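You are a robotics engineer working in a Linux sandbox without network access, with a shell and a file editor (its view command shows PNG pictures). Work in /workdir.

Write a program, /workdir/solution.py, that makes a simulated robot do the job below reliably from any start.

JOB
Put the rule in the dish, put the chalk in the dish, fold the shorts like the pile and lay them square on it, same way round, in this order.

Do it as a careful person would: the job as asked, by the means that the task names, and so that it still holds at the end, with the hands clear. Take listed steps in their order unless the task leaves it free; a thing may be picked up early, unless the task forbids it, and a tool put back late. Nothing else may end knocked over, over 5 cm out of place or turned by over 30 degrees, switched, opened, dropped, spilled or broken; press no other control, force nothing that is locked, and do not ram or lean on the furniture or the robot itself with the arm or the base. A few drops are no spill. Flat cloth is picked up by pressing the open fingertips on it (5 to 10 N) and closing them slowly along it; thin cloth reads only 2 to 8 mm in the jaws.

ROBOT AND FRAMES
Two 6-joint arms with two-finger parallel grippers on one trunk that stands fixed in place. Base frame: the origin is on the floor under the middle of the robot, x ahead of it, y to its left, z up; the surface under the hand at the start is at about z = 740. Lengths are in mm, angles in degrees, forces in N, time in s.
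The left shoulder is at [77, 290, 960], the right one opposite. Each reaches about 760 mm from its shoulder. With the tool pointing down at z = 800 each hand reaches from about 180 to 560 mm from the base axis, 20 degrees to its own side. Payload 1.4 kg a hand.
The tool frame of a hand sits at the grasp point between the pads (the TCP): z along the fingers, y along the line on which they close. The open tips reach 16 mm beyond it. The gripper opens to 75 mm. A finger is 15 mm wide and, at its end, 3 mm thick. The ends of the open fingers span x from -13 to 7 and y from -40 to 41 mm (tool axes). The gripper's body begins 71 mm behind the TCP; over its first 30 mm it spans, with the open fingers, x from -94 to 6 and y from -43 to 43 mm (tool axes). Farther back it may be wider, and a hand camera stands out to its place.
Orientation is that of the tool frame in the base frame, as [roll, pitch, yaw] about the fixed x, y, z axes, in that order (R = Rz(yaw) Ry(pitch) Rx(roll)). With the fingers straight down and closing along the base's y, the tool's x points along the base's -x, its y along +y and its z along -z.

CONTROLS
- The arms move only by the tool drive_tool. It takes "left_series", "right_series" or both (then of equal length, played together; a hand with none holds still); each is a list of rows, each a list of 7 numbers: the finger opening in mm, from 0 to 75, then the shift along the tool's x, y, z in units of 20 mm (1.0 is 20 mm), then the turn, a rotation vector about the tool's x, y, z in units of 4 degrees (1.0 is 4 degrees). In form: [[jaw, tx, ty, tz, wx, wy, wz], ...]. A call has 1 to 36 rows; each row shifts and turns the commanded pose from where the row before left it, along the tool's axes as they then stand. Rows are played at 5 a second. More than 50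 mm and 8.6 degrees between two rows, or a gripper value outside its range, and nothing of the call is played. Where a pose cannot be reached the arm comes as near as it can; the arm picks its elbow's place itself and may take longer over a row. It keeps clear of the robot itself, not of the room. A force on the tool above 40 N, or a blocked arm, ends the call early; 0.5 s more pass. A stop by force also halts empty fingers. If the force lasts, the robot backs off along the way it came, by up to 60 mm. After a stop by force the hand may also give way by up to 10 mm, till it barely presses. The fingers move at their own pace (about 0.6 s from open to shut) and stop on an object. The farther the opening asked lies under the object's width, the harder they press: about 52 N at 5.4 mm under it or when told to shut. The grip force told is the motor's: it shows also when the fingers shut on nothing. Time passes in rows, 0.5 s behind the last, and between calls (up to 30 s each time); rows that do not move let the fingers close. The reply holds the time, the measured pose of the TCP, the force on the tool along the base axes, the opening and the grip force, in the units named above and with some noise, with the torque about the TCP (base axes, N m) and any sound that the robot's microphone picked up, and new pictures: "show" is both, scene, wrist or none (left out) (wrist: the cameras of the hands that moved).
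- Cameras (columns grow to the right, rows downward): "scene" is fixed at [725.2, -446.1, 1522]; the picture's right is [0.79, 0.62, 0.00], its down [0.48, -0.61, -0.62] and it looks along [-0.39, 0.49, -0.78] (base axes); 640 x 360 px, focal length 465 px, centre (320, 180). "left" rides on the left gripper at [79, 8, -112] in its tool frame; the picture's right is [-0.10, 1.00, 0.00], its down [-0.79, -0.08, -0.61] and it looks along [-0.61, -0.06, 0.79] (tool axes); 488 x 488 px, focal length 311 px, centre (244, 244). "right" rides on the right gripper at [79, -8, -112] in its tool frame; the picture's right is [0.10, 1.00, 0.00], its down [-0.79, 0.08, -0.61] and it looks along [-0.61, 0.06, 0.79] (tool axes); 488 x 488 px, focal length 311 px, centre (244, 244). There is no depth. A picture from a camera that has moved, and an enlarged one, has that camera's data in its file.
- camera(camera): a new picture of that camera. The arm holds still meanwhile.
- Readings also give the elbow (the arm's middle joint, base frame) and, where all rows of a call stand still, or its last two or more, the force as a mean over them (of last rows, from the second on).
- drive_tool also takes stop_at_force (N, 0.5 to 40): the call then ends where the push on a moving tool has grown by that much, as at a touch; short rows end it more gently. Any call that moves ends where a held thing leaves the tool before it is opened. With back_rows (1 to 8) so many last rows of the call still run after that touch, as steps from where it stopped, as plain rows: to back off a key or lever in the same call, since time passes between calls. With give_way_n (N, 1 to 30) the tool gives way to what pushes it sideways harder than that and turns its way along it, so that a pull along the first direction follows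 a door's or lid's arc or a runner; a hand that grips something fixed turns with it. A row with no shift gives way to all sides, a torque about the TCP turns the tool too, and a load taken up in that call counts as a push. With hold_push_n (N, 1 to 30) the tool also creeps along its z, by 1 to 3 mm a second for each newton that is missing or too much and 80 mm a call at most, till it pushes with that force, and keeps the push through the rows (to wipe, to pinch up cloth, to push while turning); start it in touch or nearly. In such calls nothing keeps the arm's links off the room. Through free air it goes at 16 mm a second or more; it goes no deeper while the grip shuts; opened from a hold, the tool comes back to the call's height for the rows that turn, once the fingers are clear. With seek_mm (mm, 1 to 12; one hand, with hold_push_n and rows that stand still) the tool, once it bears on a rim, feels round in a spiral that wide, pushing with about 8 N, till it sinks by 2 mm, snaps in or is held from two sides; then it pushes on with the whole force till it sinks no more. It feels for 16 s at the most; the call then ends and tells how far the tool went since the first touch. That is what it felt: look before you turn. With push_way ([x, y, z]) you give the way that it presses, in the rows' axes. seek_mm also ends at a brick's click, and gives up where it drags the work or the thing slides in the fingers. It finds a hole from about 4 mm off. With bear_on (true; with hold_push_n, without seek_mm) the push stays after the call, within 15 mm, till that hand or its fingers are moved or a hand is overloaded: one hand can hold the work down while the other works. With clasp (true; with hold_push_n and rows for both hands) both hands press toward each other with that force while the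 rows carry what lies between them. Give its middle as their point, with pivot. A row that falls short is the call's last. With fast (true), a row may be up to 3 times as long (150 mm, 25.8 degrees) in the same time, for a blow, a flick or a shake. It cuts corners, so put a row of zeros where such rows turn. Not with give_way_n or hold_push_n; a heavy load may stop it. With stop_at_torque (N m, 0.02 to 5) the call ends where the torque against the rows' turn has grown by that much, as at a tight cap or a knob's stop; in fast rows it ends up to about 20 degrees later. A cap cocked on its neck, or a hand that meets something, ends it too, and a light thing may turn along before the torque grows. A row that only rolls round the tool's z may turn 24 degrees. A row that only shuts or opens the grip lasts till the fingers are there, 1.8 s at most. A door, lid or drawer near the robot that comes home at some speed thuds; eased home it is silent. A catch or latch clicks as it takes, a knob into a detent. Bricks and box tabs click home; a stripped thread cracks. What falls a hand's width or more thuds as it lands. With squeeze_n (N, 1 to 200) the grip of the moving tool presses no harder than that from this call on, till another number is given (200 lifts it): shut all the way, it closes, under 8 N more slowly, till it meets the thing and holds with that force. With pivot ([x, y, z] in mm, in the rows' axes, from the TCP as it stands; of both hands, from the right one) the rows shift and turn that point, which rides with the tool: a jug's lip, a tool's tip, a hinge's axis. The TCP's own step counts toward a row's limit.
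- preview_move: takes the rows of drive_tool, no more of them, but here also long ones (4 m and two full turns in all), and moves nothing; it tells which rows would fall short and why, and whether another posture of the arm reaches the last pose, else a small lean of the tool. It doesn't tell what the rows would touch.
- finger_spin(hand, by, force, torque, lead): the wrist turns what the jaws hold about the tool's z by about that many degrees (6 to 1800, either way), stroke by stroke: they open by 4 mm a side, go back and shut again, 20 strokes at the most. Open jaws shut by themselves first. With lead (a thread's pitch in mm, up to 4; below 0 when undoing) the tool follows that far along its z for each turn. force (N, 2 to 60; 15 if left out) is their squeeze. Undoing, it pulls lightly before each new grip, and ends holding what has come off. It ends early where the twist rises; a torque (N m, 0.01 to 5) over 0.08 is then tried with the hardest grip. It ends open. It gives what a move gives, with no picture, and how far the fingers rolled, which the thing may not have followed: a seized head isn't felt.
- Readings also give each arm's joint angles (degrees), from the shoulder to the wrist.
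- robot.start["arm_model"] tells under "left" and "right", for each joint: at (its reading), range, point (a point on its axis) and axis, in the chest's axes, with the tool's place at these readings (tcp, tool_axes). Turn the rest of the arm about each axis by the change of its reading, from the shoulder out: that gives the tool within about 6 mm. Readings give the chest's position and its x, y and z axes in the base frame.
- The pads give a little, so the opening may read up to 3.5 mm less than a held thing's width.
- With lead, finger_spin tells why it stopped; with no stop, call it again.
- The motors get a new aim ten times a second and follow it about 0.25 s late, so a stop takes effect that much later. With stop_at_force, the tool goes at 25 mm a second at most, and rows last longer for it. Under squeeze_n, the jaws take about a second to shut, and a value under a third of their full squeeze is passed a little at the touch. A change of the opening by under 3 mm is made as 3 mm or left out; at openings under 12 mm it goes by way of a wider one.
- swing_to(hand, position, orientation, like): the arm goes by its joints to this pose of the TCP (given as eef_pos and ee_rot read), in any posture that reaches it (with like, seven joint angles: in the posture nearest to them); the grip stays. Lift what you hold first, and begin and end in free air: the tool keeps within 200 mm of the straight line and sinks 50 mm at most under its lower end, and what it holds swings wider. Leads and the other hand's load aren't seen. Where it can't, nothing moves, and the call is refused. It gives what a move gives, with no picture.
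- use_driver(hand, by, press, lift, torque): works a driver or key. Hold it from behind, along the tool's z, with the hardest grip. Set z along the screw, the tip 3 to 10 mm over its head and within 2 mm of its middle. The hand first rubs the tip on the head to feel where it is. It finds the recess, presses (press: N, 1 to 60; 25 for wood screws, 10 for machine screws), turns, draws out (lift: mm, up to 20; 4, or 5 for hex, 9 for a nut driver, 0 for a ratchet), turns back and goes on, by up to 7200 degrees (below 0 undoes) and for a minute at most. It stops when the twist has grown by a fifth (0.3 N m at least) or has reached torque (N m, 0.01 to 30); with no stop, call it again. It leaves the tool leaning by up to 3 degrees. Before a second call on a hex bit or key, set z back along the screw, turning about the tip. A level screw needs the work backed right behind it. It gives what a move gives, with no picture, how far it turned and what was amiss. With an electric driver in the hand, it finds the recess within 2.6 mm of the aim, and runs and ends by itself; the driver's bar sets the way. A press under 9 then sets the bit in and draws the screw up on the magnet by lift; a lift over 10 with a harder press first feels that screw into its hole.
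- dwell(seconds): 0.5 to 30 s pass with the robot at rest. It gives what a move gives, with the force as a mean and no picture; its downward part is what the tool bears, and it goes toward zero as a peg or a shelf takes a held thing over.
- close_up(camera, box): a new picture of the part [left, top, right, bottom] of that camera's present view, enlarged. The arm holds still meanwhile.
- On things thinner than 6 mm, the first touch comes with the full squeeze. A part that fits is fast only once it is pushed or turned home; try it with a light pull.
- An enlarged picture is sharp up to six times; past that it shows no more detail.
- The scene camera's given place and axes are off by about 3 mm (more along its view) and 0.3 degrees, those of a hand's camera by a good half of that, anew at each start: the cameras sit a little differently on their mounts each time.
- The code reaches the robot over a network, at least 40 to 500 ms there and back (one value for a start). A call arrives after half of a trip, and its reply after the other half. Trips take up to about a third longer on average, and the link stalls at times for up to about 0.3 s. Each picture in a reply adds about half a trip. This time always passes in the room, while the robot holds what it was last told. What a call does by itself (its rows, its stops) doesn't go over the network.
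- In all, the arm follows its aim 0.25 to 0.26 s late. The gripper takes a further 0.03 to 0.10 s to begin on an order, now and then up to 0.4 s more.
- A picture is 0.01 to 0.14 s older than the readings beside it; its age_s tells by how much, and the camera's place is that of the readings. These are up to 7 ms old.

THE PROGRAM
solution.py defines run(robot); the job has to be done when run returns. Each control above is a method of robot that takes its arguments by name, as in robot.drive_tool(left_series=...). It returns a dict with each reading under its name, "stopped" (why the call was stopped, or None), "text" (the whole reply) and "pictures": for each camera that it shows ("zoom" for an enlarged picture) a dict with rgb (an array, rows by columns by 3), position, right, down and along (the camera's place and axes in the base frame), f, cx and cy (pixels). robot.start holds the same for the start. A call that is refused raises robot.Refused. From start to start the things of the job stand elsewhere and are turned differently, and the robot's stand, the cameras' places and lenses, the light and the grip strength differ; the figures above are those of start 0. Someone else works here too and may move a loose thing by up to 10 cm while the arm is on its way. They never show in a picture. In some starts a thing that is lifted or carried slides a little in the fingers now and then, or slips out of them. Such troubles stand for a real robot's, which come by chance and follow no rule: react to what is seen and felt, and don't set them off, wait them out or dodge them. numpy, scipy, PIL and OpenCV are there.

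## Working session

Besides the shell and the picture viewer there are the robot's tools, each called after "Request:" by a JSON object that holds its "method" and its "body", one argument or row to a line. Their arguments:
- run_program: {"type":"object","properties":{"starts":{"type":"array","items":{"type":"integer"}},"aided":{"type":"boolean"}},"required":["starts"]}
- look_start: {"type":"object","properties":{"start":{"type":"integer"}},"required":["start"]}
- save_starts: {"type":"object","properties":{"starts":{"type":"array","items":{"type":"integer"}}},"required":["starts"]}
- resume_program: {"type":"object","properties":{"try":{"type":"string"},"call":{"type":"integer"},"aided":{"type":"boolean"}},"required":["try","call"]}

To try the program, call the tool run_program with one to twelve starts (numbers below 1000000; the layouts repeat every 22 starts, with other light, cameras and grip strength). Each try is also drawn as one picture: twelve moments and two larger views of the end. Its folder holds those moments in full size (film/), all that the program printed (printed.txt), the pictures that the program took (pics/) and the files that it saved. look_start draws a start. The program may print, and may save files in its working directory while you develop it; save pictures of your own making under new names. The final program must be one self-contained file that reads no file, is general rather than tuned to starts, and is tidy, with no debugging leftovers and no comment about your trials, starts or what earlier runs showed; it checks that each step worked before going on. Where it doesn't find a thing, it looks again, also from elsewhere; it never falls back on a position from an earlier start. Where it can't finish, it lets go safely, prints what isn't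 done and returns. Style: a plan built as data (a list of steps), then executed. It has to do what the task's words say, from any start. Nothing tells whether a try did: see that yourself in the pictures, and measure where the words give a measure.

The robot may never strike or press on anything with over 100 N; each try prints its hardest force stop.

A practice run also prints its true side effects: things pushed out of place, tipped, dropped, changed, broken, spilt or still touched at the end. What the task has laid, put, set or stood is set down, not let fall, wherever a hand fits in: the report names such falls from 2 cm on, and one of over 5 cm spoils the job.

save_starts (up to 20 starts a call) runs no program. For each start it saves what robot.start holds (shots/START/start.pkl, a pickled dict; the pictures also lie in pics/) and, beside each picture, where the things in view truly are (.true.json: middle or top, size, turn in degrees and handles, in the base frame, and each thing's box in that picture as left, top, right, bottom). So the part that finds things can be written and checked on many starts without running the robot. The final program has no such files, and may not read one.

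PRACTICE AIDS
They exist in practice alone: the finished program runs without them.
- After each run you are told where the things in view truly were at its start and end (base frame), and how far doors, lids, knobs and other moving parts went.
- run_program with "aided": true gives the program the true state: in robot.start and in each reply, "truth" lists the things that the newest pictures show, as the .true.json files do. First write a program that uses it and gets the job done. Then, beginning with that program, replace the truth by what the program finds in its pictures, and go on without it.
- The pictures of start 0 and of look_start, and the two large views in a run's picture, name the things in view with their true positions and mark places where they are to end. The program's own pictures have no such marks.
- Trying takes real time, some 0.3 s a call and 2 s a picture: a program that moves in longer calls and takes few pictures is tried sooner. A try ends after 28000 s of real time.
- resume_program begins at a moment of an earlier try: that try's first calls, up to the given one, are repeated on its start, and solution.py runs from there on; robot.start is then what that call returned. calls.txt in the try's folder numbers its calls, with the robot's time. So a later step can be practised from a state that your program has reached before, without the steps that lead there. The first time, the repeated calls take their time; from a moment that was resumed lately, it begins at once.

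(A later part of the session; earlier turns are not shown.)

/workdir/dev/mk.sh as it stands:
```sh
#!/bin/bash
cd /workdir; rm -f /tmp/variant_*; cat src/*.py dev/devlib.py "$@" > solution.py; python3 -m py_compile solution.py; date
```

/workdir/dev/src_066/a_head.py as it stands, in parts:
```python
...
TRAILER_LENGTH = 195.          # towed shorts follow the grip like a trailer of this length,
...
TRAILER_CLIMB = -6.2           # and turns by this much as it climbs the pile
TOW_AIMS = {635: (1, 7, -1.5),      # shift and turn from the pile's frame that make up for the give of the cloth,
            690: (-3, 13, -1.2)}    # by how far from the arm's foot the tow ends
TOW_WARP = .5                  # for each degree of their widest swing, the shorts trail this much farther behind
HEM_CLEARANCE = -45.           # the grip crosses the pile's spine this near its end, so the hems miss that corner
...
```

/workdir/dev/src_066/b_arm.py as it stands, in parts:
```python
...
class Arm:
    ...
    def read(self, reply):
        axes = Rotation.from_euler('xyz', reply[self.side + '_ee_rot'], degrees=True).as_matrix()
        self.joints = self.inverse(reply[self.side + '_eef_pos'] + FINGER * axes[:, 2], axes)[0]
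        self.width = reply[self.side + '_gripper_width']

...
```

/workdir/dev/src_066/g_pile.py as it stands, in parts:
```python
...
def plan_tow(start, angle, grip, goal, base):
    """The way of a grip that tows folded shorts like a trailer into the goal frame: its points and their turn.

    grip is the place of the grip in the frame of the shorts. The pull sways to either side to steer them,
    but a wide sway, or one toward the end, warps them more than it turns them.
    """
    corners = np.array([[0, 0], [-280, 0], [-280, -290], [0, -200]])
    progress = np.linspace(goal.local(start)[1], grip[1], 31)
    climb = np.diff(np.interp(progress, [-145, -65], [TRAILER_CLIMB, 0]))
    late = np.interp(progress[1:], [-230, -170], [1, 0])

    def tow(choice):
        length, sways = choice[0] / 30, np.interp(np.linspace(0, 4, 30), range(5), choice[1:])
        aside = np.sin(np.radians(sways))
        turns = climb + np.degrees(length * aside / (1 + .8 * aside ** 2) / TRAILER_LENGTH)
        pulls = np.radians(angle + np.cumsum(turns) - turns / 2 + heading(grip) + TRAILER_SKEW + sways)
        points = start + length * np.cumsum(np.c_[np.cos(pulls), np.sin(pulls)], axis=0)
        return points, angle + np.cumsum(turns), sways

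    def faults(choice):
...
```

```bash
cd /workdir && cat src/d_hands.py src/f_cloth.py
```

```text
# ---------------------------------------------------------------- moving

class Hands:
    """Moves both arms in true poses and takes pictures."""

    def __init__(self, robot):
        self.robot, self.scene = robot, FixedCamera()
        self.arms = {side: Arm(robot.start, side) for side in SIDES}
        self.jaws = {side: 75. for side in SIDES}

    def pose(self, side):
        return self.arms[side].true(self.arms[side].joints)

    def aimed(self, side):
        """The pose that a hand was last told to take."""
        return self.arms[side].true(self.arms[side].command)

    def holds(self, side, least=1.):
        return self.jaws[side] == 0 and self.arms[side].width > least

    def look(self, *cameras):
        balls = np.vstack([arm.balls() for arm in self.arms.values()])
        return [Sight(self.robot.camera(camera=name)['pictures'][name], self.arms.get(name, self.scene), balls)
                for name in cameras]

    def look_at(self, side, target, offset):
        """Takes a picture of target from about that far off, if the hand can get there."""
        pose = self.arms[side].aim(target, target + offset, self.arms[SIDES[side == 'left']])
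        if pose is None:
            return []
        self.travel(**{side: pose})
        return self.look(side)

    def play(self, rows, **options):
        """Plays rows of any number. Tells why they stopped early, if so."""
        for first in range(0, len(next(iter(rows.values()))), 36):
            reply = self.robot.drive_tool(**{side + '_series': series[first:first + 36]
                                             for side, series in rows.items()}, **options)
            for arm in self.arms.values():
                arm.read(reply)
            if reply['stopped']:
                break
        for arm in map(self.arms.get, rows):
            if reply['stopped'] or 'out of reach' in reply['text'] and np.abs(arm.joints - arm.command).max() > .07:
                arm.command = arm.joints
            elif 'hold_push_n' in options:
                arm.rebase(UP * (arm.forward(arm.joints)[0] - arm.forward(arm.command)[0]))
        return reply['stopped']

    def move(self, keys, step=30., by_joints=False, rest=0, **options):
        """Drives the hands through their lists of key poses, in step, then lets them rest for some rows."""
        keys = {side: [self.aimed(side), *poses] for side, poses in keys.items()}
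        counts = np.max([[self.arms[side].count(first, last, step, by_joints) for first, last in zip(poses, poses[1:])]
                         for side, poses in keys.items()], axis=0)
        rows = {}
        for side, poses in keys.items():
            arm, way, jaws = self.arms[side], [self.arms[side].command], []
            for first, last, count in zip(poses, poses[1:], counts):
                self.jaws[side] = self.jaws[side] if last.jaw is None else float(last.jaw)
                way += list(arm.between(first, last, count, by_joints)[1:])
                jaws += [self.jaws[side]] * count
            shifts, turns = arm.steps(way + way[-1:] * rest)
            rows[side] = np.c_[jaws + jaws[-1:] * rest, shifts / 20, turns / 4].tolist()
            arm.command = way[-1]
        return self.play(rows, **options)

    def travel(self, **goals):
        """Swings the hands through free air. Pressing may have left their commands lower than was thought."""
        for side in goals:
            sunk = self.aimed(side).tip[2] - self.pose(side).tip[2]
            if sunk > 9:
                self.arms[side].rebase(-sunk * UP)
        if self.move({side: [goal] for side, goal in goals.items()}, 38., by_joints=True):
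            raise Failed('a hand was stopped on its way')

    def settle(self, step=30., **goals):
        """Goes straight to poses in free air, and makes up for what the soft joints stay behind."""
        for _ in range(3):
            stopped = self.move({side: [goal] for side, goal in goals.items()}, step, rest=3)
            misses = {side: self.pose(side).tip - goal.tip for side, goal in goals.items()}
            if stopped or max(map(norm, misses.values())) < 4.5:
                return stopped
            for side, miss in misses.items():
                self.arms[side].rebase(.6 * miss)

    def grip(self, side, jaw, rows=4, **options):
        self.jaws[side] = float(jaw)
        return self.play({side: [[self.jaws[side]] + [0.] * 6] * rows}, **options)

    def pressing(self, side, force):
        """The options of a call in which the hand presses down with this force."""
        return dict(hold_push_n=force, push_way=(-self.pose(side).axes[2]).tolist())

    def touch(self, side, force):
        """Lets the hand sink until it bears on something. The lighter the push, the slower it sinks."""
        for _ in range(9):
            height = self.pose(side).tip[2]
            self.grip(side, self.jaws[side], 3 if force > 5 else 9, **self.pressing(side, force))
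            if height - self.pose(side).tip[2] < 4:
                return
        raise Failed(f'the {side} hand finds nothing under it')

    def withdraw(self, *sides):
        """Draws open hands back along their fingers, and up."""
        for _ in range(2):
            if not self.move({side: [backed(self.aimed(side), 40, 15), backed(self.aimed(side), 60, 70)]
                              for side in sides}):
                return
        raise Failed('a hand does not come clear')

    def park(self, *sides):
        self.travel(**{side: Pose(np.array(PARKED[side][:3]), tool_axes(*PARKED[side][3:]), 75) for side in sides})


# ---------------------------------------------------------------- folding

# A place of the left side seam, how far the hand is turned there, and where that part of the shorts lies.
Grip = namedtuple('Grip', 'along yaw frame')


def pinch(hands, side, force, highest):
    """Presses the open fingertips on cloth, unless they land on something higher, and closes them along it."""
    hands.touch(side, force)
    if hands.pose(side).tip[2] > highest:
        return False
    hands.grip(side, 0, 5, squeeze_n=20, **hands.pressing(side, force))
    return hands.holds(side)


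def carry(hands, stations, step):
    """Moves hands that hold cloth through stations (a pose for each), and makes sure that they still do."""
    sides = list(stations[0])
    for pace in (step, step / 2, step / 2):
        stopped = hands.move({side: [station[side] for station in stations] for side in sides}, pace)
        if not all(hands.holds(side, .3) for side in sides):
            raise Failed('the cloth has slipped out of the fingers')
        if not stopped:
            return
        gaps = [sum(norm(station[side].tip - hands.pose(side).tip) for side in sides) for station in stations]
        stations = stations[np.argmin(gaps):]
    raise Failed('the cloth is held back')


def stroke(hands, side, start, shift):
    """Slides cloth over the table, by pressing open fingertips on it at the frame start."""
    pose = hands.arms[side].reach(raised(start.origin, TABLE + 18), start.angle, jaw=75, level=20.)
    hands.travel(**{side: backed(pose, 30, 60)})
    hands.settle(**{side: pose})
    goal = hands.pose(side).tip[:2] + shift
    hands.touch(side, 8)
    for _ in range(4):
        rest = goal - hands.pose(side).tip[:2]
        if rest @ shift < 3 * norm(shift):
            break
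        hands.move({side: [shifted(hands.aimed(side), rest)]}, 6., **hands.pressing(side, 8))
    hands.move({side: [Pose(hands.pose(side).tip + 10 * UP, hands.aimed(side).axes, None)]}, 15.)
    hands.withdraw(side)


def seam_place(job, side, inset=0.):
    """The frame at the place of the left side seam that a hand is to take, or that far within."""
    along, yaw, frame = job.grips[side]
    return frame.moved(along, job.shorts.side(along), yaw).moved(v=-inset)


def locate_grip(job, side, sights, off):
    """Fits a grip to its corner of the shorts, which is off by about that much, and keeps it in the hand's reach."""
    shorts, frame = job.shorts, job.grips[side].frame
    best = dict(left=shorts.hem + 55, right=shorts.waist - 72)[side]
    near = norm(shorts.points - [best, shorts.side(best)]) < 150
    frame = track(sights, frame, [(shorts.points[near], shorts.normals[near])], TABLE + 4, first_gate=off + 15,
                  trust=(off, off, off / 6))[0]
    for along, yaw in product(np.arange(best, 0, -4 * np.sign(best)), (0, 10, 20)):
        job.grips[side] = Grip(along, yaw, frame)
        place = seam_place(job, side, 10)
        lean = job.hands.arms[side].lean(raised(place.origin, TABLE + 18), place.angle, 30, -2,
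                                         level=30., floor=TABLE + 28)
        if lean and lean[1] <= 0:
            return


def gap_to_dish(job):
    """How far the dish stands from the place of the left hand."""
    corners = np.array([[1, 1], [1, -1], [-1, -1], [-1, 1]]) * [DISH.length / 2, DISH.width / 2]
    rim = job.places[DISH].world(np.linspace(corners, np.roll(corners, 1, 0), 40).reshape(-1, 2))
    rim = seam_place(job, 'left').local(rim)
    return rim[np.abs(rim[:, 0]) < 25, 1].min(initial=np.inf)


def make_room(job):
    """Finds the shorts anew, and slides them till both hands can get at their left side seam."""
    hands, shorts = job.hands, job.shorts
    for _ in range(7):
        hands.park(*SIDES)
        sights = look_at_corners(hands, job.frame.world(shorts.points))
        job.frame = track(sights, job.frame, [(shorts.points, shorts.normals)], TABLE + 4, first_gate=110)[0]
        job.places[DISH] = spot(sights, DISH) or job.places[DISH]
        for side in SIDES:
            job.grips[side] = Grip(0., 0., job.frame)
            locate_grip(job, side, sights, 30.)
        too_far, gap = shorts.waist - 112 - job.grips['right'].along, gap_to_dish(job)
        if too_far > 0:
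            stroke(hands, 'left', job.frame.moved(-30, 75), -min(.6 * too_far + 10, 80) * job.frame.u)
        elif gap < FINGER_ROOM:
            stroke(hands, 'right', job.frame.moved(10, -70), (gap - FINGER_ROOM - 12) * job.frame.v)
        else:
            return
    raise Failed('the hands find no room at the side of the shorts')


def take_edge(job, side, pitch):
    """Pinches up the left side seam. Tells how much cloth there is between the grip and the middle line."""
    hands = job.hands
    for more in (0, 0, 0, 11, 11):
        opening, depth = 56 + more, EDGE_BITE[side] + more

        def above():
            place = seam_place(job, side, depth - opening / 2)
            return hands.arms[side].reach(raised(place.origin, TABLE + 18), place.angle, pitch, -2, opening,
                                          level=30., floor=TABLE + 28)

        hands.travel(**{side: backed(above(), 30, 70, 75)})
        locate_grip(job, side, hands.look(side), 12.)
        hands.settle(**{side: above()})
        if pinch(hands, side, 7, TABLE + 14):
            hands.move({side: [backed(hands.aimed(side), 0, 25)]}, rest=2)
            if hands.holds(side, 1.5):
                return job.shorts.side(job.grips[side].along) - depth
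        hands.grip(side, opening)
        hands.withdraw(side)
    raise Failed(f'the {side} hand gets no hold of the shorts')


def fold_lengthwise(job):
    """Lays the left half over the right half, by its side seam."""
    hands, shorts = job.hands, job.shorts
    span = {side: take_edge(job, side, pitch) for side, pitch in zip(SIDES, (-5, 30))}
    slack = dict(left=(-9, 5, 0), right=(13, -1, 0))

    def grips(frame, places, left_roll, *right_lean):
        """The poses of both hands, at places (shift along the seam, v, height) in a frame."""
        tips = {side: raised(frame.world([job.grips[side].along + u, v]), TABLE + height)
                for side, (u, v, height) in places.items()}
        return {side: hands.arms[side].reach(tips[side], frame.angle + yaw, pitch, roll, short=100)
                for side, (yaw, pitch, roll) in zip(SIDES, ((0, 2, left_roll), right_lean))}

    def lifted(out, up, slope):
        """Both grips in one plane of that slope, the left one at these parts of its span."""
        way = np.array([0, np.cos(np.radians(slope)), np.sin(np.radians(slope))])
        return {side: span['left'] * np.array([0, out, up]) - (span['left'] - span[side]) * way for side in SIDES}

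    def over(part):
        """That part of the way from above the middle line down to the right side seam."""
        arc = (1 + .4 * part * (1 - part)) * np.array([0, -part, 1 - part])
        return {side: (span[side] - 8) * arc + part * np.array(slack[side]) + 20 * UP for side in SIDES}

    # Lifting the seam slides the shorts to the left, where the left hand can follow them down again.
    # The right hand is turned outward meanwhile, so that the seam cannot catch on its camera.
    goal = Frame(*FOLDING_PLACE)
    midway = Frame((job.frame.origin + goal.origin) / 2, (job.frame.angle + goal.angle) / 2)
    carry(hands, [grips(job.frame, lifted(1, .36, 20), -10, 18, 30, 0),
                  grips(midway, lifted(.85, .71, 45), -35, 24, 30, 0),
                  grips(goal, lifted(.63, .95, 62), -50, 28, 30, 0)], 30.)
    carry(hands, [grips(goal, over(part), -65, 28, 30, -5) for part in (0, .25, .5)], 25.)
    job.frame = track(hands.look(*SIDES, 'scene'), goal, [shorts.right_half()], TABLE + 4, first_gate=70)[0]
    carry(hands, [grips(job.frame, over(.75), -64, 24, 32, -15), grips(job.frame, over(1), -62, 20, 36, -25)], 15.)
    landing = grips(job.frame, over(1), -62, job.grips['right'].yaw + 4, 40, -25)
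    hands.settle(**landing)

    # The strip that was in the jaws stands up: the open fingers stroke it outward and flat.
    lower_finger = dict(left=TABLE + 17, right=TABLE + 22)
    opened = {side: Pose(raised(pose.tip[:2], lower_finger[side] + 15 * abs(pose.axes[2, 1])), pose.axes, 30)
              for side, pose in landing.items()}
    hands.settle(**opened)
    hands.move({side: [shifted(pose, -70 * job.frame.v), shifted(pose, -80 * job.frame.v, 30)]
                for side, pose in opened.items()}, 12.)
    hands.withdraw(*SIDES)
    hands.park(*SIDES)


def locate_halved(job):
    """Finds where the halved shorts lie, and makes sure that they are halved."""
    hands, shorts = job.hands, job.shorts
    sights = []
    for side, target, offset in (('right', [-120, -260], [60, 0]), ('right', [220, -170], [-120, -20]),
                                 ('left', [180, -20], [-100, 20]), ('left', [-100, -40], [40, 20])):
        sights += hands.look_at(side, raised(job.frame.world(target), TABLE), raised(offset @ job.frame.axes, 340))
        if target[0] * (side == 'right' or -1) > 0:
            hands.park(side)
    job.frame = track(sights, job.frame, [shorts.right_half()], TABLE + 4, first_gate=90)[0]
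    outline = next((job.frame.local(patch) for patch in patches(sights, TABLE + 8)
                    if job.frame.local(patch.mean(0))[1] > -shorts.width), np.zeros((1, 2)))
    box = np.array([outline.min(0), outline.max(0)])
    if np.abs(box - [[shorts.hem, -shorts.width], [shorts.waist, 0]]).max() > 50:
        raise Failed('the shorts do not lie folded in half')


def make_way(job):
    """Slides the halved shorts away from the pile, if they lie too near it to be towed onto it."""
    lack = TOW_ROOM + job.frame.local(job.pile.frame.origin)[1]
    if lack > 0:
        stroke(job.hands, 'left', job.frame.moved(120, -60), (lack + 50) * job.frame.v)
        job.hands.park('left')
        job.frame = job.frame.moved(0, .75 * (lack + 50), (lack + 50) / 10)
        locate_halved(job)


def fold_across(job):
    """Lifts the halved shorts by the crease till the legs hang, and lays them back on their legs."""
    hands, shorts, frame = job.hands, job.shorts, job.frame
    crease = shorts.waist - job.pile.length + 9
    legs = crease - shorts.hem
    places = dict(left=(crease + 3, -40), right=(crease - 3, 30 - shorts.side(crease)))
    pitch = dict(left=32, right=12)

    def grips(ahead, height, roll, jaw=None):
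        return {side: hands.arms[side].reach(raised(frame.moved(u=ahead).world(places[side]), TABLE + height),
                                             frame.angle - 87, pitch[side], roll, jaw, level=1 + 20 * (roll == 0))
                for side in SIDES}

    hands.travel(**grips(0, 90, 0, 75))
    hands.settle(**grips(0, 28, 0))
    for side in SIDES:
        for _ in range(3):
            if pinch(hands, side, 12, TABLE + 30):
                break
            hands.grip(side, 75)
            hands.settle(**{side: grips(0, 28, 0)[side]})
        else:
            raise Failed(f'the {side} hand gets no hold of the crease')
    carry(hands, [grips(ahead * legs, height * legs, roll)
                  for ahead, height, roll in ((.14, .3, 10), (.54, .7, 40), (.92, 1.06, 65))], 20.)
    carry(hands, [grips(ahead * legs, height * legs, roll)
                  for ahead, height, roll in ((.92, .93, 65), (.7, .75, 65), (.44, .5, 60), (.09, .14, 55))], 15.)
    hands.move(dict(left=[backed(hands.aimed('left'), 0, 5, 40)]), rest=3)
    hands.withdraw('left')
    # A first short pull takes up the slack for the tow.
    carry(hands, [dict(right=shifted(hands.aimed('right'), [-20, -20] @ frame.axes))], 15.)
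    job.frame = frame.moved(shorts.waist - 25, -20)
```

```bash
cd /workdir && cp -r src dev/src_066b 2>/dev/null; python3 - <<'E'
import re
p='src/a_head.py'; s=open(p).read()
s=s.replace("""TOW_AIMS = {635: (1, 7, -1.5),      # shift and turn from the pile's frame that make up for the give of the cloth,
            690: (-3, 13, -1.2)}    # by how far from the arm's foot the tow ends
TOW_WARP = .5   ""","""TOW_AIMS = {640: (-1, -1, -1.5),    # shift and turn from the pile's frame that make up for the give of the cloth,
            680: (-5, 7, -1.2)}     # by how far from the arm's foot the tow ends
TOW_WARP = .25  """)
open(p,'w').write(s)
p='src/g_pile.py'; s=open(p).read()
s=s.replace("""    late = np.interp(progress[1:], [-230, -170], [1, 0])
""","""    late = np.interp(progress[1:], [-230, -170], [1, 0])
    steering = np.interp(progress[1:], [-185, -150], [.78, 1])
""").replace("turns = climb + np.degrees(length * aside / (1 + .8 * aside ** 2) / TRAILER_LENGTH)","turns = climb + steering * np.degrees(length * aside / (1 + .8 * aside ** 2) / TRAILER_LENGTH)")
open(p,'w').write(s)
E
diff -r src dev/src_066; python3 dev/t74.py 059 060 061 | cut -c1-170; python3 dev/score.py 059 060 061 | cut -c1-120
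```

```text
diff -r src/a_head.py dev/src_066/a_head.py
38,40c38,40
< TOW_AIMS = {640: (-1, -1, -1.5),    # shift and turn from the pile's frame that make up for the give of the cloth,
<             680: (-5, 7, -1.2)}     # by how far from the arm's foot the tow ends
< TOW_WARP = .25                 # for each degree of their widest swing, the shorts trail this much farther behind
---
> TOW_AIMS = {635: (1, 7, -1.5),      # shift and turn from the pile's frame that make up for the give of the cloth,
>             690: (-3, 13, -1.2)}    # by how far from the arm's foot the tow ends
> TOW_WARP = .5                  # for each degree of their widest swing, the shorts trail this much farther behind
diff -r src/g_pile.py dev/src_066/g_pile.py
78d77
<     steering = np.interp(progress[1:], [-185, -150], [.78, 1])
83c82
<         turns = climb + steering * np.degrees(length * aside / (1 + .8 * aside ** 2) / TRAILER_LENGTH)
---
>         turns = climb + np.degrees(length * aside / (1 + .8 * aside ** 2) / TRAILER_LENGTH)
059:206 NOT LAID []
060:206 NOT LAID []
061:206 NOT LAID []
mean nan sd nan
numpy/_core/fromnumeric.py:3860: RuntimeWarning: Mean of empty slice.
  return _methods._mean(a, axis=axis, dtype=dtype,
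numpy/_core/_methods.py:144: RuntimeWarning: invalid value encountered in scalar divide
  ret = ret.dtype.type(ret / rcount)
numpy/_core/_methods.py:222: RuntimeWarning: Degrees of freedom <= 0 for slice
  ret = _var(a, axis=axis, dtype=dtype, out=out, ddof=ddof,
numpy/_core/_methods.py:180: RuntimeWarning: invalid value encountered in divide
  arrmean = um.true_divide(arrmean, div, out=arrmean,
numpy/_core/_methods.py:214: RuntimeWarning: invalid value encountered in scalar divide
  ret = ret.dtype.type(ret / rcount)
```

```bash
cd /workdir && ls runs | sed 's/_start.*//' | uniq -c | tail -16; for r in 055 056 057 062; do python3 dev/score.py $r 2>/dev/null| cut -c1-120; done; python3 dev/t74.py 055 056 057 062 | cut -c1-150
```

```text
      1 051
      1 052
      1 053
     12 054
     12 055
     12 056
     12 057
     12 058
      1 059
      1 060
      1 061
     12 062
      1 063
      1 064
      1 065
     12 066
055:34  out waist  -8 crease   3 spine  20 hem -19 | size  -5   1 ang  6.1 margin  -5 | under  29 top 805 neck [-33  14]
055:40  out waist   0 crease  -4 spine   0 hem -21 | size  -4 -21 ang  2.7 margin   4 | under  36 top 808 neck [-12  -3]
055:45  out waist   5 crease  -3 spine  12 hem -11 | size   2   1 ang  5.3 margin   3 | under  19 top 801 neck [-11   4]
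055:47  out waist   2 crease   8 spine -16 hem   2 | size  10 -14 ang -1.9 margin   7 | under  18 top 809 neck [  2 -30]
055:48  out waist   1 crease   7 spine  12 hem -16 | size   8  -4 ang  5.7 margin   3 | under  20 top 801 neck [-21  -1]
055:50  out waist  -1 crease -10 spine   1 hem   7 | size -11   8 ang  2.9 margin   8 | under  72 top 812 neck [-11   1]
055:52  out waist  -4 crease   0 spine   1 hem   1 | size  -4   2 ang  3.1 margin  14 | under  42 top 811 neck [-15   0]
055:54  out waist  -4 crease   2 spine  -1 hem  -2 | size  -2  -3 ang  2.1 margin  13 | under  22 top 811 neck [-14  -3]
055:56  out waist  -5 crease   2 spine  24 hem -25 | size  -3  -1 ang  7.2 margin  -9 | under  41 top 810 neck [-29  20]
055:57  out waist   8 crease   2 spine  -1 hem  -2 | size  10  -3 ang  2.2 margin   7 | under  28 top 807 neck [ 0 -1] |
055:61  out waist   6 crease  -2 spine  -6 hem  -6 | size   4 -12 ang  0.4 margin   9 | under  12 top 800 neck [  3 -14]
055:62  out waist   1 crease -13 spine  -3 hem  -3 | size -12  -6 ang -0.1 margin  12 | under  32 top 807 neck [-2 -8] |
mean [ 0.1 -0.7  3.6 -7.9 -0.6 -4.3  3.   5.5] sd [ 4.6  6.  10.9  9.8  7.2  7.6  2.6  6.6]
056:7   out waist   8 crease  -3 spine   2 hem   3 | size   5   5 ang  3.5 margin   7 | under  20 top 809 neck [-5  2] |
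056:9   out waist   3 crease   1 spine  -1 hem  -7 | size   4  -8 ang  2.3 margin  12 | under  18 top 813 neck [-6 -5] |
056:12  out waist  -2 crease   5 spine  19 hem -21 | size   3  -2 ang  6.2 margin  -4 | under  25 top 804 neck [-22  11]
056:17  out waist  -7 crease   9 spine   6 hem -11 | size   2  -5 ang  2.2 margin   6 | under  16 top 802 neck [-14   1]
056:43  out waist   6 crease  -2 spine  -3 hem   8 | size   4   5 ang -2.1 margin   7 | under  37 top 807 neck [  6 -15]
056:48  out waist  -2 crease  -2 spine  22 hem -21 | size  -4   1 ang  6.5 margin  -7 | under  18 top 809 neck [-26  17]
056:50  out waist   3 crease  -4 spine  -1 hem  -7 | size  -1  -8 ang -0.4 margin  12 | under  28 top 810 neck [ 0 -9] |
056:55  out waist   0 crease  -1 spine -21 hem   9 | size  -1 -12 ang -0.0 margin   4 | under  34 top 803 neck [  0 -21]
056:56  out waist  -4 crease   6 spine  24 hem -19 | size   2   5 ang  6.4 margin  -9 | under  22 top 799 neck [-26  17]
056:58  out waist  -6 crease   6 spine  13 hem -25 | size   0 -12 ang  4.0 margin   0 | under  18 top 800 neck [-20   8]
056:60  out waist  -1 crease   3 spine   3 hem -15 | size   2 -12 ang  2.6 margin  10 | under  18 top 806 neck [-16  -3]
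056:63  out waist   0 crease   1 spine -13 hem   6 | size   1  -7 ang -0.4 margin   9 | under  36 top 801 neck [  0 -13]
mean [-0.2  1.6  4.2 -8.3  1.4 -4.2  2.6  3.9] sd [ 4.4  4.  13.1 11.8  2.5  6.5  2.8  7. ]
057:199 out waist  -3 crease   1 spine  -4 hem   8 | size  -2   4 ang  3.0 margin   7 | under  40 top 804 neck [-17  -6]
057:202 out waist   4 crease  -2 spine  -6 hem  -4 | size   2 -10 ang  1.1 margin  11 | under  23 top 804 neck [-1 -6] |
057:203 out waist   2 crease   5 spine  10 hem  10 | size   7  20 ang -3.1 margin   5 | under  43 top 820 neck [  1 -16]
057:205 out waist  12 crease   6 spine  -6 hem   7 | size  18   1 ang -3.0 margin   3 | under  31 top 804 neck [ 12 -20]
057:206 out waist   4 crease   2 spine  13 hem   1 | size   6  14 ang  5.6 margin   2 | under  43 top 804 neck [-18   7]
057:209 out waist   3 crease   5 spine -15 hem  -8 | size   8 -23 ang -0.4 margin   2 | under  21 top 810 neck [  1 -24]
057:210 out waist  -2 crease  -3 spine -15 hem  10 | size  -5  -5 ang  1.1 margin   5 | under  23 top 812 neck [ -7 -15]
057:211 out waist   6 crease -14 spine   0 hem   6 | size  -8   6 ang  4.4 margin   9 | under  43 top 808 neck [-11  -1]
057:212 out waist   5 crease  -3 spine  -1 hem   1 | size   2   0 ang  3.4 margin  10 | under  20 top 803 neck [-8 -1] |
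057:216 out waist   0 crease   4 spine  -9 hem   0 | size   4  -9 ang  0.7 margin  11 | under  27 top 806 neck [ -5 -10]
057:217 out waist   0 crease   4 spine  -6 hem -12 | size   4 -18 ang  0.1 margin   7 | under  15 top 803 neck [ -1 -15]
057:218 out waist   4 crease  -4 spine   1 hem  -6 | size   0  -5 ang  2.0 margin  11 | under  18 top 802 neck [-8 -8] |
mean [ 2.9  0.1 -3.2  1.1  3.  -2.1  1.2  6.9] sd [ 3.8  5.5  8.2  7.1  6.4 11.8  2.6  3.4]
062:332 out waist  -1 crease  -4 spine  -3 hem  -9 | size  -5 -12 ang  0.4 margin  13 | under  24 top 804 neck [-3 -3] |
062:333 out waist  -3 crease  15 spine  -7 hem  -4 | size  12 -11 ang -1.5 margin   0 | under  30 top 813 neck [ -3 -12]
062:335 out waist  -3 crease  -5 spine   8 hem -13 | size  -8  -5 ang -0.3 margin   7 | under  32 top 809 neck [-3  5] |
062:337 out waist   0 crease   0 spine  18 hem -23 | size   0  -5 ang  4.4 margin  -3 | under  22 top 800 neck [-15  13]
062:340 out waist   0 crease  14 spine   2 hem  -7 | size  14  -5 ang  2.5 margin   1 | under  57 top 804 neck [-7  2] |
062:341 out waist   0 crease  11 spine -10 hem  -2 | size  11 -12 ang -0.5 margin   4 | under  22 top 812 neck [  0 -13]
062:344 out waist  -1 crease   7 spine  -1 hem  -7 | size   6  -8 ang  1.6 margin   8 | under  18 top 811 neck [-9 -1] |
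062:351 out waist   6 crease   6 spine   1 hem -14 | size  12 -13 ang  1.2 margin   9 | under  40 top 807 neck [ 1 -4] |
062:355 out waist   1 crease   6 spine   4 hem  -2 | size   7   2 ang -1.9 margin   9 | under  24 top 809 neck [ 1 -9] |
062:357 out waist -10 crease   2 spine   2 hem -17 | size  -8 -15 ang  0.7 margin   8 | under  38 top 809 neck [-11   2]
062:359 out waist  -2 crease   4 spine  27 hem -26 | size   2   1 ang  7.4 margin -12 | under  33 top 801 neck [-28  18]
062:362 out waist  -7 crease   2 spine  -6 hem  -2 | size  -5  -8 ang  0.0 margin  13 | under  40 top 811 neck [-7 -6] |
mean [ -1.7   4.8   2.9 -10.5   3.2  -7.6   1.2   4.8] sd [ 3.8  6.1 10.1  7.9  7.9  5.2  2.5  6.9]
055_start34  pile  607 -709 -18 R 611 swing 66 planend -3.3 pe [-10  -5] | tip [-263 -251] F [-41  23] | last watch F [ 50 137] err [ 23 -38] z 748/75
055_start40  pile  646 -457  -7 R 491 swing 51 planend -3.2 pe [-1 -2] | tip [-252 -264] F [-18   6] | last watch F [ 60 133] err [ 12 -15] z 748/746 
055_start45  pile  603 -596  -4 R 593 swing 47 planend -3.3 pe [-2  0] | tip [-247 -243] F [-17  14] | last watch F [ 63 124] err [ 14 -16] z 748/757 
055_start47  pile  535 -638   6 R 660 swing 26 planend -3.8 pe [-3  0] | tip [-256 -245] F [ -3 -16] | last watch F [ 81 125] err [ -3 -11] z 749/757 
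055_start48  pile  581 -642  -5 R 624 swing 43 planend -3.5 pe [ 1 -2] | tip [-253 -252] F [-31  16] | last watch F [ 59 109] err [ 28 -22] z 747/759 
055_start50  pile  598 -584  -5 R 586 swing 49 planend -3.3 pe [ 2 -2] | tip [-254 -261] F [-19   9] | last watch F [ 74 126] err [ 12 -16] z 748/749 
055_start52  pile  593 -588   1 R 621 swing 38 planend -3.2 pe [-2 -4] | tip [-254 -258] F [-21   7] | last watch F [ 70 130] err [ 12 -23] z 748/746 
055_start54  pile  637 -603   8 R 686 swing 40 planend -3.7 pe [0 2] | tip [-251 -247] F [-20   6] | last watch F [ 84 114] err [  1 -15] z 748/759 | 
055_start56  pile  606 -710 -18 R 618 swing 70 planend -3.7 pe [-4 -2] | tip [-258 -255] F [-35  27] | last watch F [ 61 123] err [ 18 -36] z 748/758 
055_start57  pile  613 -573  -1 R 592 swing 42 planend -3.3 pe [-5  1] | tip [-261 -249] F [-7  3] | last watch F [ 72 119] err [ -2 -10] z 747/748 | 
055_start61  pile  500 -653  -3 R 620 swing 33 planend -3.2 pe [ 5 -4] | tip [-243 -247] F [-2 -4] | last watch F [ 62 144] err [ 11 -12] z 748/759 | 
055_start62  pile  646 -457  -7 R 484 swing 51 planend -3.1 pe [0 0] | tip [-252 -255] F [-7  0] | last watch F [ 69 131] err [  9 -12] z 748/749 | er
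056_start12  pile  603 -707 -17 R 617 swing 66 planend -1.8 pe [-1  0] | tip [-249 -245] F [-28  20] | last watch F [ 47 131] err [ 29 -29] z 749/756 
056_start17  pile  501 -653  -3 R 606 swing 36 planend -1.3 pe [-6 -4] | tip [-263 -239] F [-18  10] | last watch F [ 44 127] err [ -1 -20] z 748/756 
056_start43  pile  584 -617   5 R 663 swing 34 planend -1.1 pe [9 2] | tip [-248 -252] F [  1 -10] | last watch F [ 61 118] err [ 2 -1] z 748/745 | er
056_start48  pile  581 -642  -5 R 618 swing 50 planend -1.4 pe [ 1 -2] | tip [-246 -240] F [-33  25] | last watch F [ 42 166] err [ 20 -14] z 749/758 
056_start50  pile  598 -584  -5 R 576 swing 48 planend -1.5 pe [ 2 -3] | tip [-247 -246] F [-7 -1] | last watch F [ 59 161] err [  4 -13] z 749/757 | 
056_start55  pile  501 -643   7 R 676 swing 23 planend -1.8 pe [ 0 -3] | tip [-263 -264] F [ -4 -16] | last watch F [ 82 116] err [ -1 -18] z 749/745 
056_start56  pile  606 -710 -18 R 613 swing 70 planend -1.6 pe [-5 -1] | tip [-254 -246] F [-31  25] | last watch F [ 54 141] err [ 15 -21] z 749/757 
056_start58  pile  600 -678  -5 R 655 swing 52 planend -1.5 pe [8 9] | tip [-245 -236] F [-24  16] | last watch F [ 58 134] err [10  1] z 747/756 | er
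056_start60  pile  610 -628  -6 R 623 swing 47 planend -1.3 pe [1 0] | tip [-251 -257] F [-26  11] | last watch F [ 44 116] err [ 13 -13] z 747/756 | 
056_start63  pile  525 -639   2 R 645 swing 32 planend -1.5 pe [ 7 -3] | tip [-256 -255] F [-4 -9] | last watch F [ 56 121] err [  3 -12] z 749/745 | 
056_start7   pile  587 -657   3 R 684 swing 38 planend -1.7 pe [5 3] | tip [-245 -245] F [-9  6] | last watch F [ 54 119] err [  8 -15] z 747/751 | er
056_start9   pile  618 -567   6 R 633 swing 34 planend -1.9 pe [-2 -4] | tip [-257 -248] F [-12   4] | last watch F [ 72 132] err [  0 -17] z 748/756 
057_start199 pile  603 -597  -4 R 609 swing 47 planend -0.9 pe [-2 -3] | tip [-260 -268] F [-24   1] | last watch F [ 34 113] err [  0 -11] z 751/743 
057_start202 pile  581 -642  -5 R 629 swing 41 planend -1.7 pe [ 1 -2] | tip [-248 -255] F [-5 -2] | last watch F [ 67 139] err [ 13 -18] z 748/753 | 
057_start203 pile  610 -635   8 R 697 swing 42 planend -1.5 pe [ 8 -5] | tip [-246 -241] F [-8 -6] | last watch F [ 65 117] err [  8 -19] z 748/755 | 
057_start205 pile  587 -657   3 R 684 swing 35 planend -1.7 pe [ 0 -2] | tip [-251 -248] F [  9 -16] | last watch F [ 82 123] err [ -5 -10] z 750/751 
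057_start206 pile  593 -588   1 R 629 swing 38 planend -1.1 pe [2 0] | tip [-245 -264] F [-25  17] | last watch F [ 26 149] err [ 10 -11] z 748/742 | 
057_start209 pile  500 -643   7 R 662 swing 26 planend -1.8 pe [ 4 -2] | tip [-255 -248] F [ -3 -10] | last watch F [ 73 122] err [  5 -15] z 748/760 
057_start210 pile  606 -710 -18 R 630 swing 67 planend -1.8 pe [-6  1] | tip [-251 -265] F [-11  -8] | last watch F [ 72 103] err [  0 -21] z 748/752 
057_start211 pile  613 -573  -1 R 614 swing 36 planend -1.6 pe [-5 -4] | tip [-253 -268] F [-17   3] | last watch F [ 50 129] err [  2 -15] z 749/744 
057_start212 pile  600 -678  -5 R 674 swing 54 planend -1.4 pe [13  7] | tip [-234 -252] F [-13   3] | last watch F [ 70 160] err [21 -1] z 748/750 | 
057_start216 pile  646 -457  -7 R 483 swing 51 planend -1.1 pe [ 1 -1] | tip [-255 -255] F [-11  -3] | last watch F [ 44 117] err [  2 -12] z 748/755 
057_start217 pile  525 -639   2 R 638 swing 30 planend -1.5 pe [7 0] | tip [-248 -245] F [-4 -3] | last watch F [ 58 115] err [  4 -11] z 748/757 | er
057_start218 pile  542 -634   2 R 636 swing 29 planend -1.1 pe [-5 -1] | tip [-248 -242] F [-16   4] | last watch F [ 47 128] err [ -2 -17] z 747/758 
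062_start332 pile  592 -579   7 R 641 swing 32 planend -1.4 pe [3 3] | tip [-253 -250] F [-6  4] | last watch F [ 55 116] err [-2 -8] z 748/744 | errs
062_start333 pile  535 -638   6 R 649 swing 28 planend -0.9 pe [1 1] | tip [-261 -235] F [-5 -3] | last watch F [ 64 105] err [ -5 -11] z 749/754 | er
062_start335 pile  610 -635   8 R 702 swing 30 planend -0.4 pe [ 4 -6] | tip [-251 -247] F [-7 11] | last watch F [ 51 128] err [  3 -17] z 748/751 | 
062_start337 pile  587 -657   3 R 677 swing 36 planend -0.2 pe [2 1] | tip [-251 -240] F [-19  22] | last watch F [ 46 161] err [  8 -10] z 747/759 | 
062_start340 pile  637 -603   8 R 695 swing 33 planend -0.1 pe [ 3 -1] | tip [-248 -255] F [-13   8] | last watch F [ 59 149] err [  4 -12] z 750/748 
062_start341 pile  500 -643   7 R 653 swing 25 planend -1.3 pe [ 1 -2] | tip [-258 -240] F [-5 -6] | last watch F [ 63 107] err [ -4 -12] z 748/756 | 
062_start344 pile  600 -678  -5 R 661 swing 50 planend -0.8 pe [8 4] | tip [-244 -242] F [-14   3] | last watch F [ 62 126] err [ 4 -3] z 747/752 | er
062_start351 pile  584 -617   5 R 649 swing 38 planend -0.5 pe [9 3] | tip [-248 -238] F [-6  5] | last watch F [ 52 136] err [1 4] z 747/759 | errs [
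062_start355 pile  535 -638   6 R 653 swing 26 planend -1.1 pe [2 2] | tip [-250 -237] F [-3 -3] | last watch F [ 58 108] err [-1 -8] z 748/755 | errs
062_start357 pile  610 -635   8 R 695 swing 28 planend -0.0 pe [ 1 -5] | tip [-253 -240] F [-15   7] | last watch F [ 54 144] err [ 11 -20] z 749/750 
062_start359 pile  586 -658   3 R 676 swing 37 planend  0.2 pe [0 5] | tip [-258 -241] F [-38  31] | last watch F [ 28 142] err [ 2 -1] z 747/760 | er
062_start362 pile  637 -603   8 R 677 swing 34 planend -0.0 pe [2 3] | tip [-259 -240] F [-11   1] | last watch F [ 61 147] err [ 4 -4] z 748/752 | er
```

```bash
cd /workdir && dev/mk.sh dev/e27.py
```

```text
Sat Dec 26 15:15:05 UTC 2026
```

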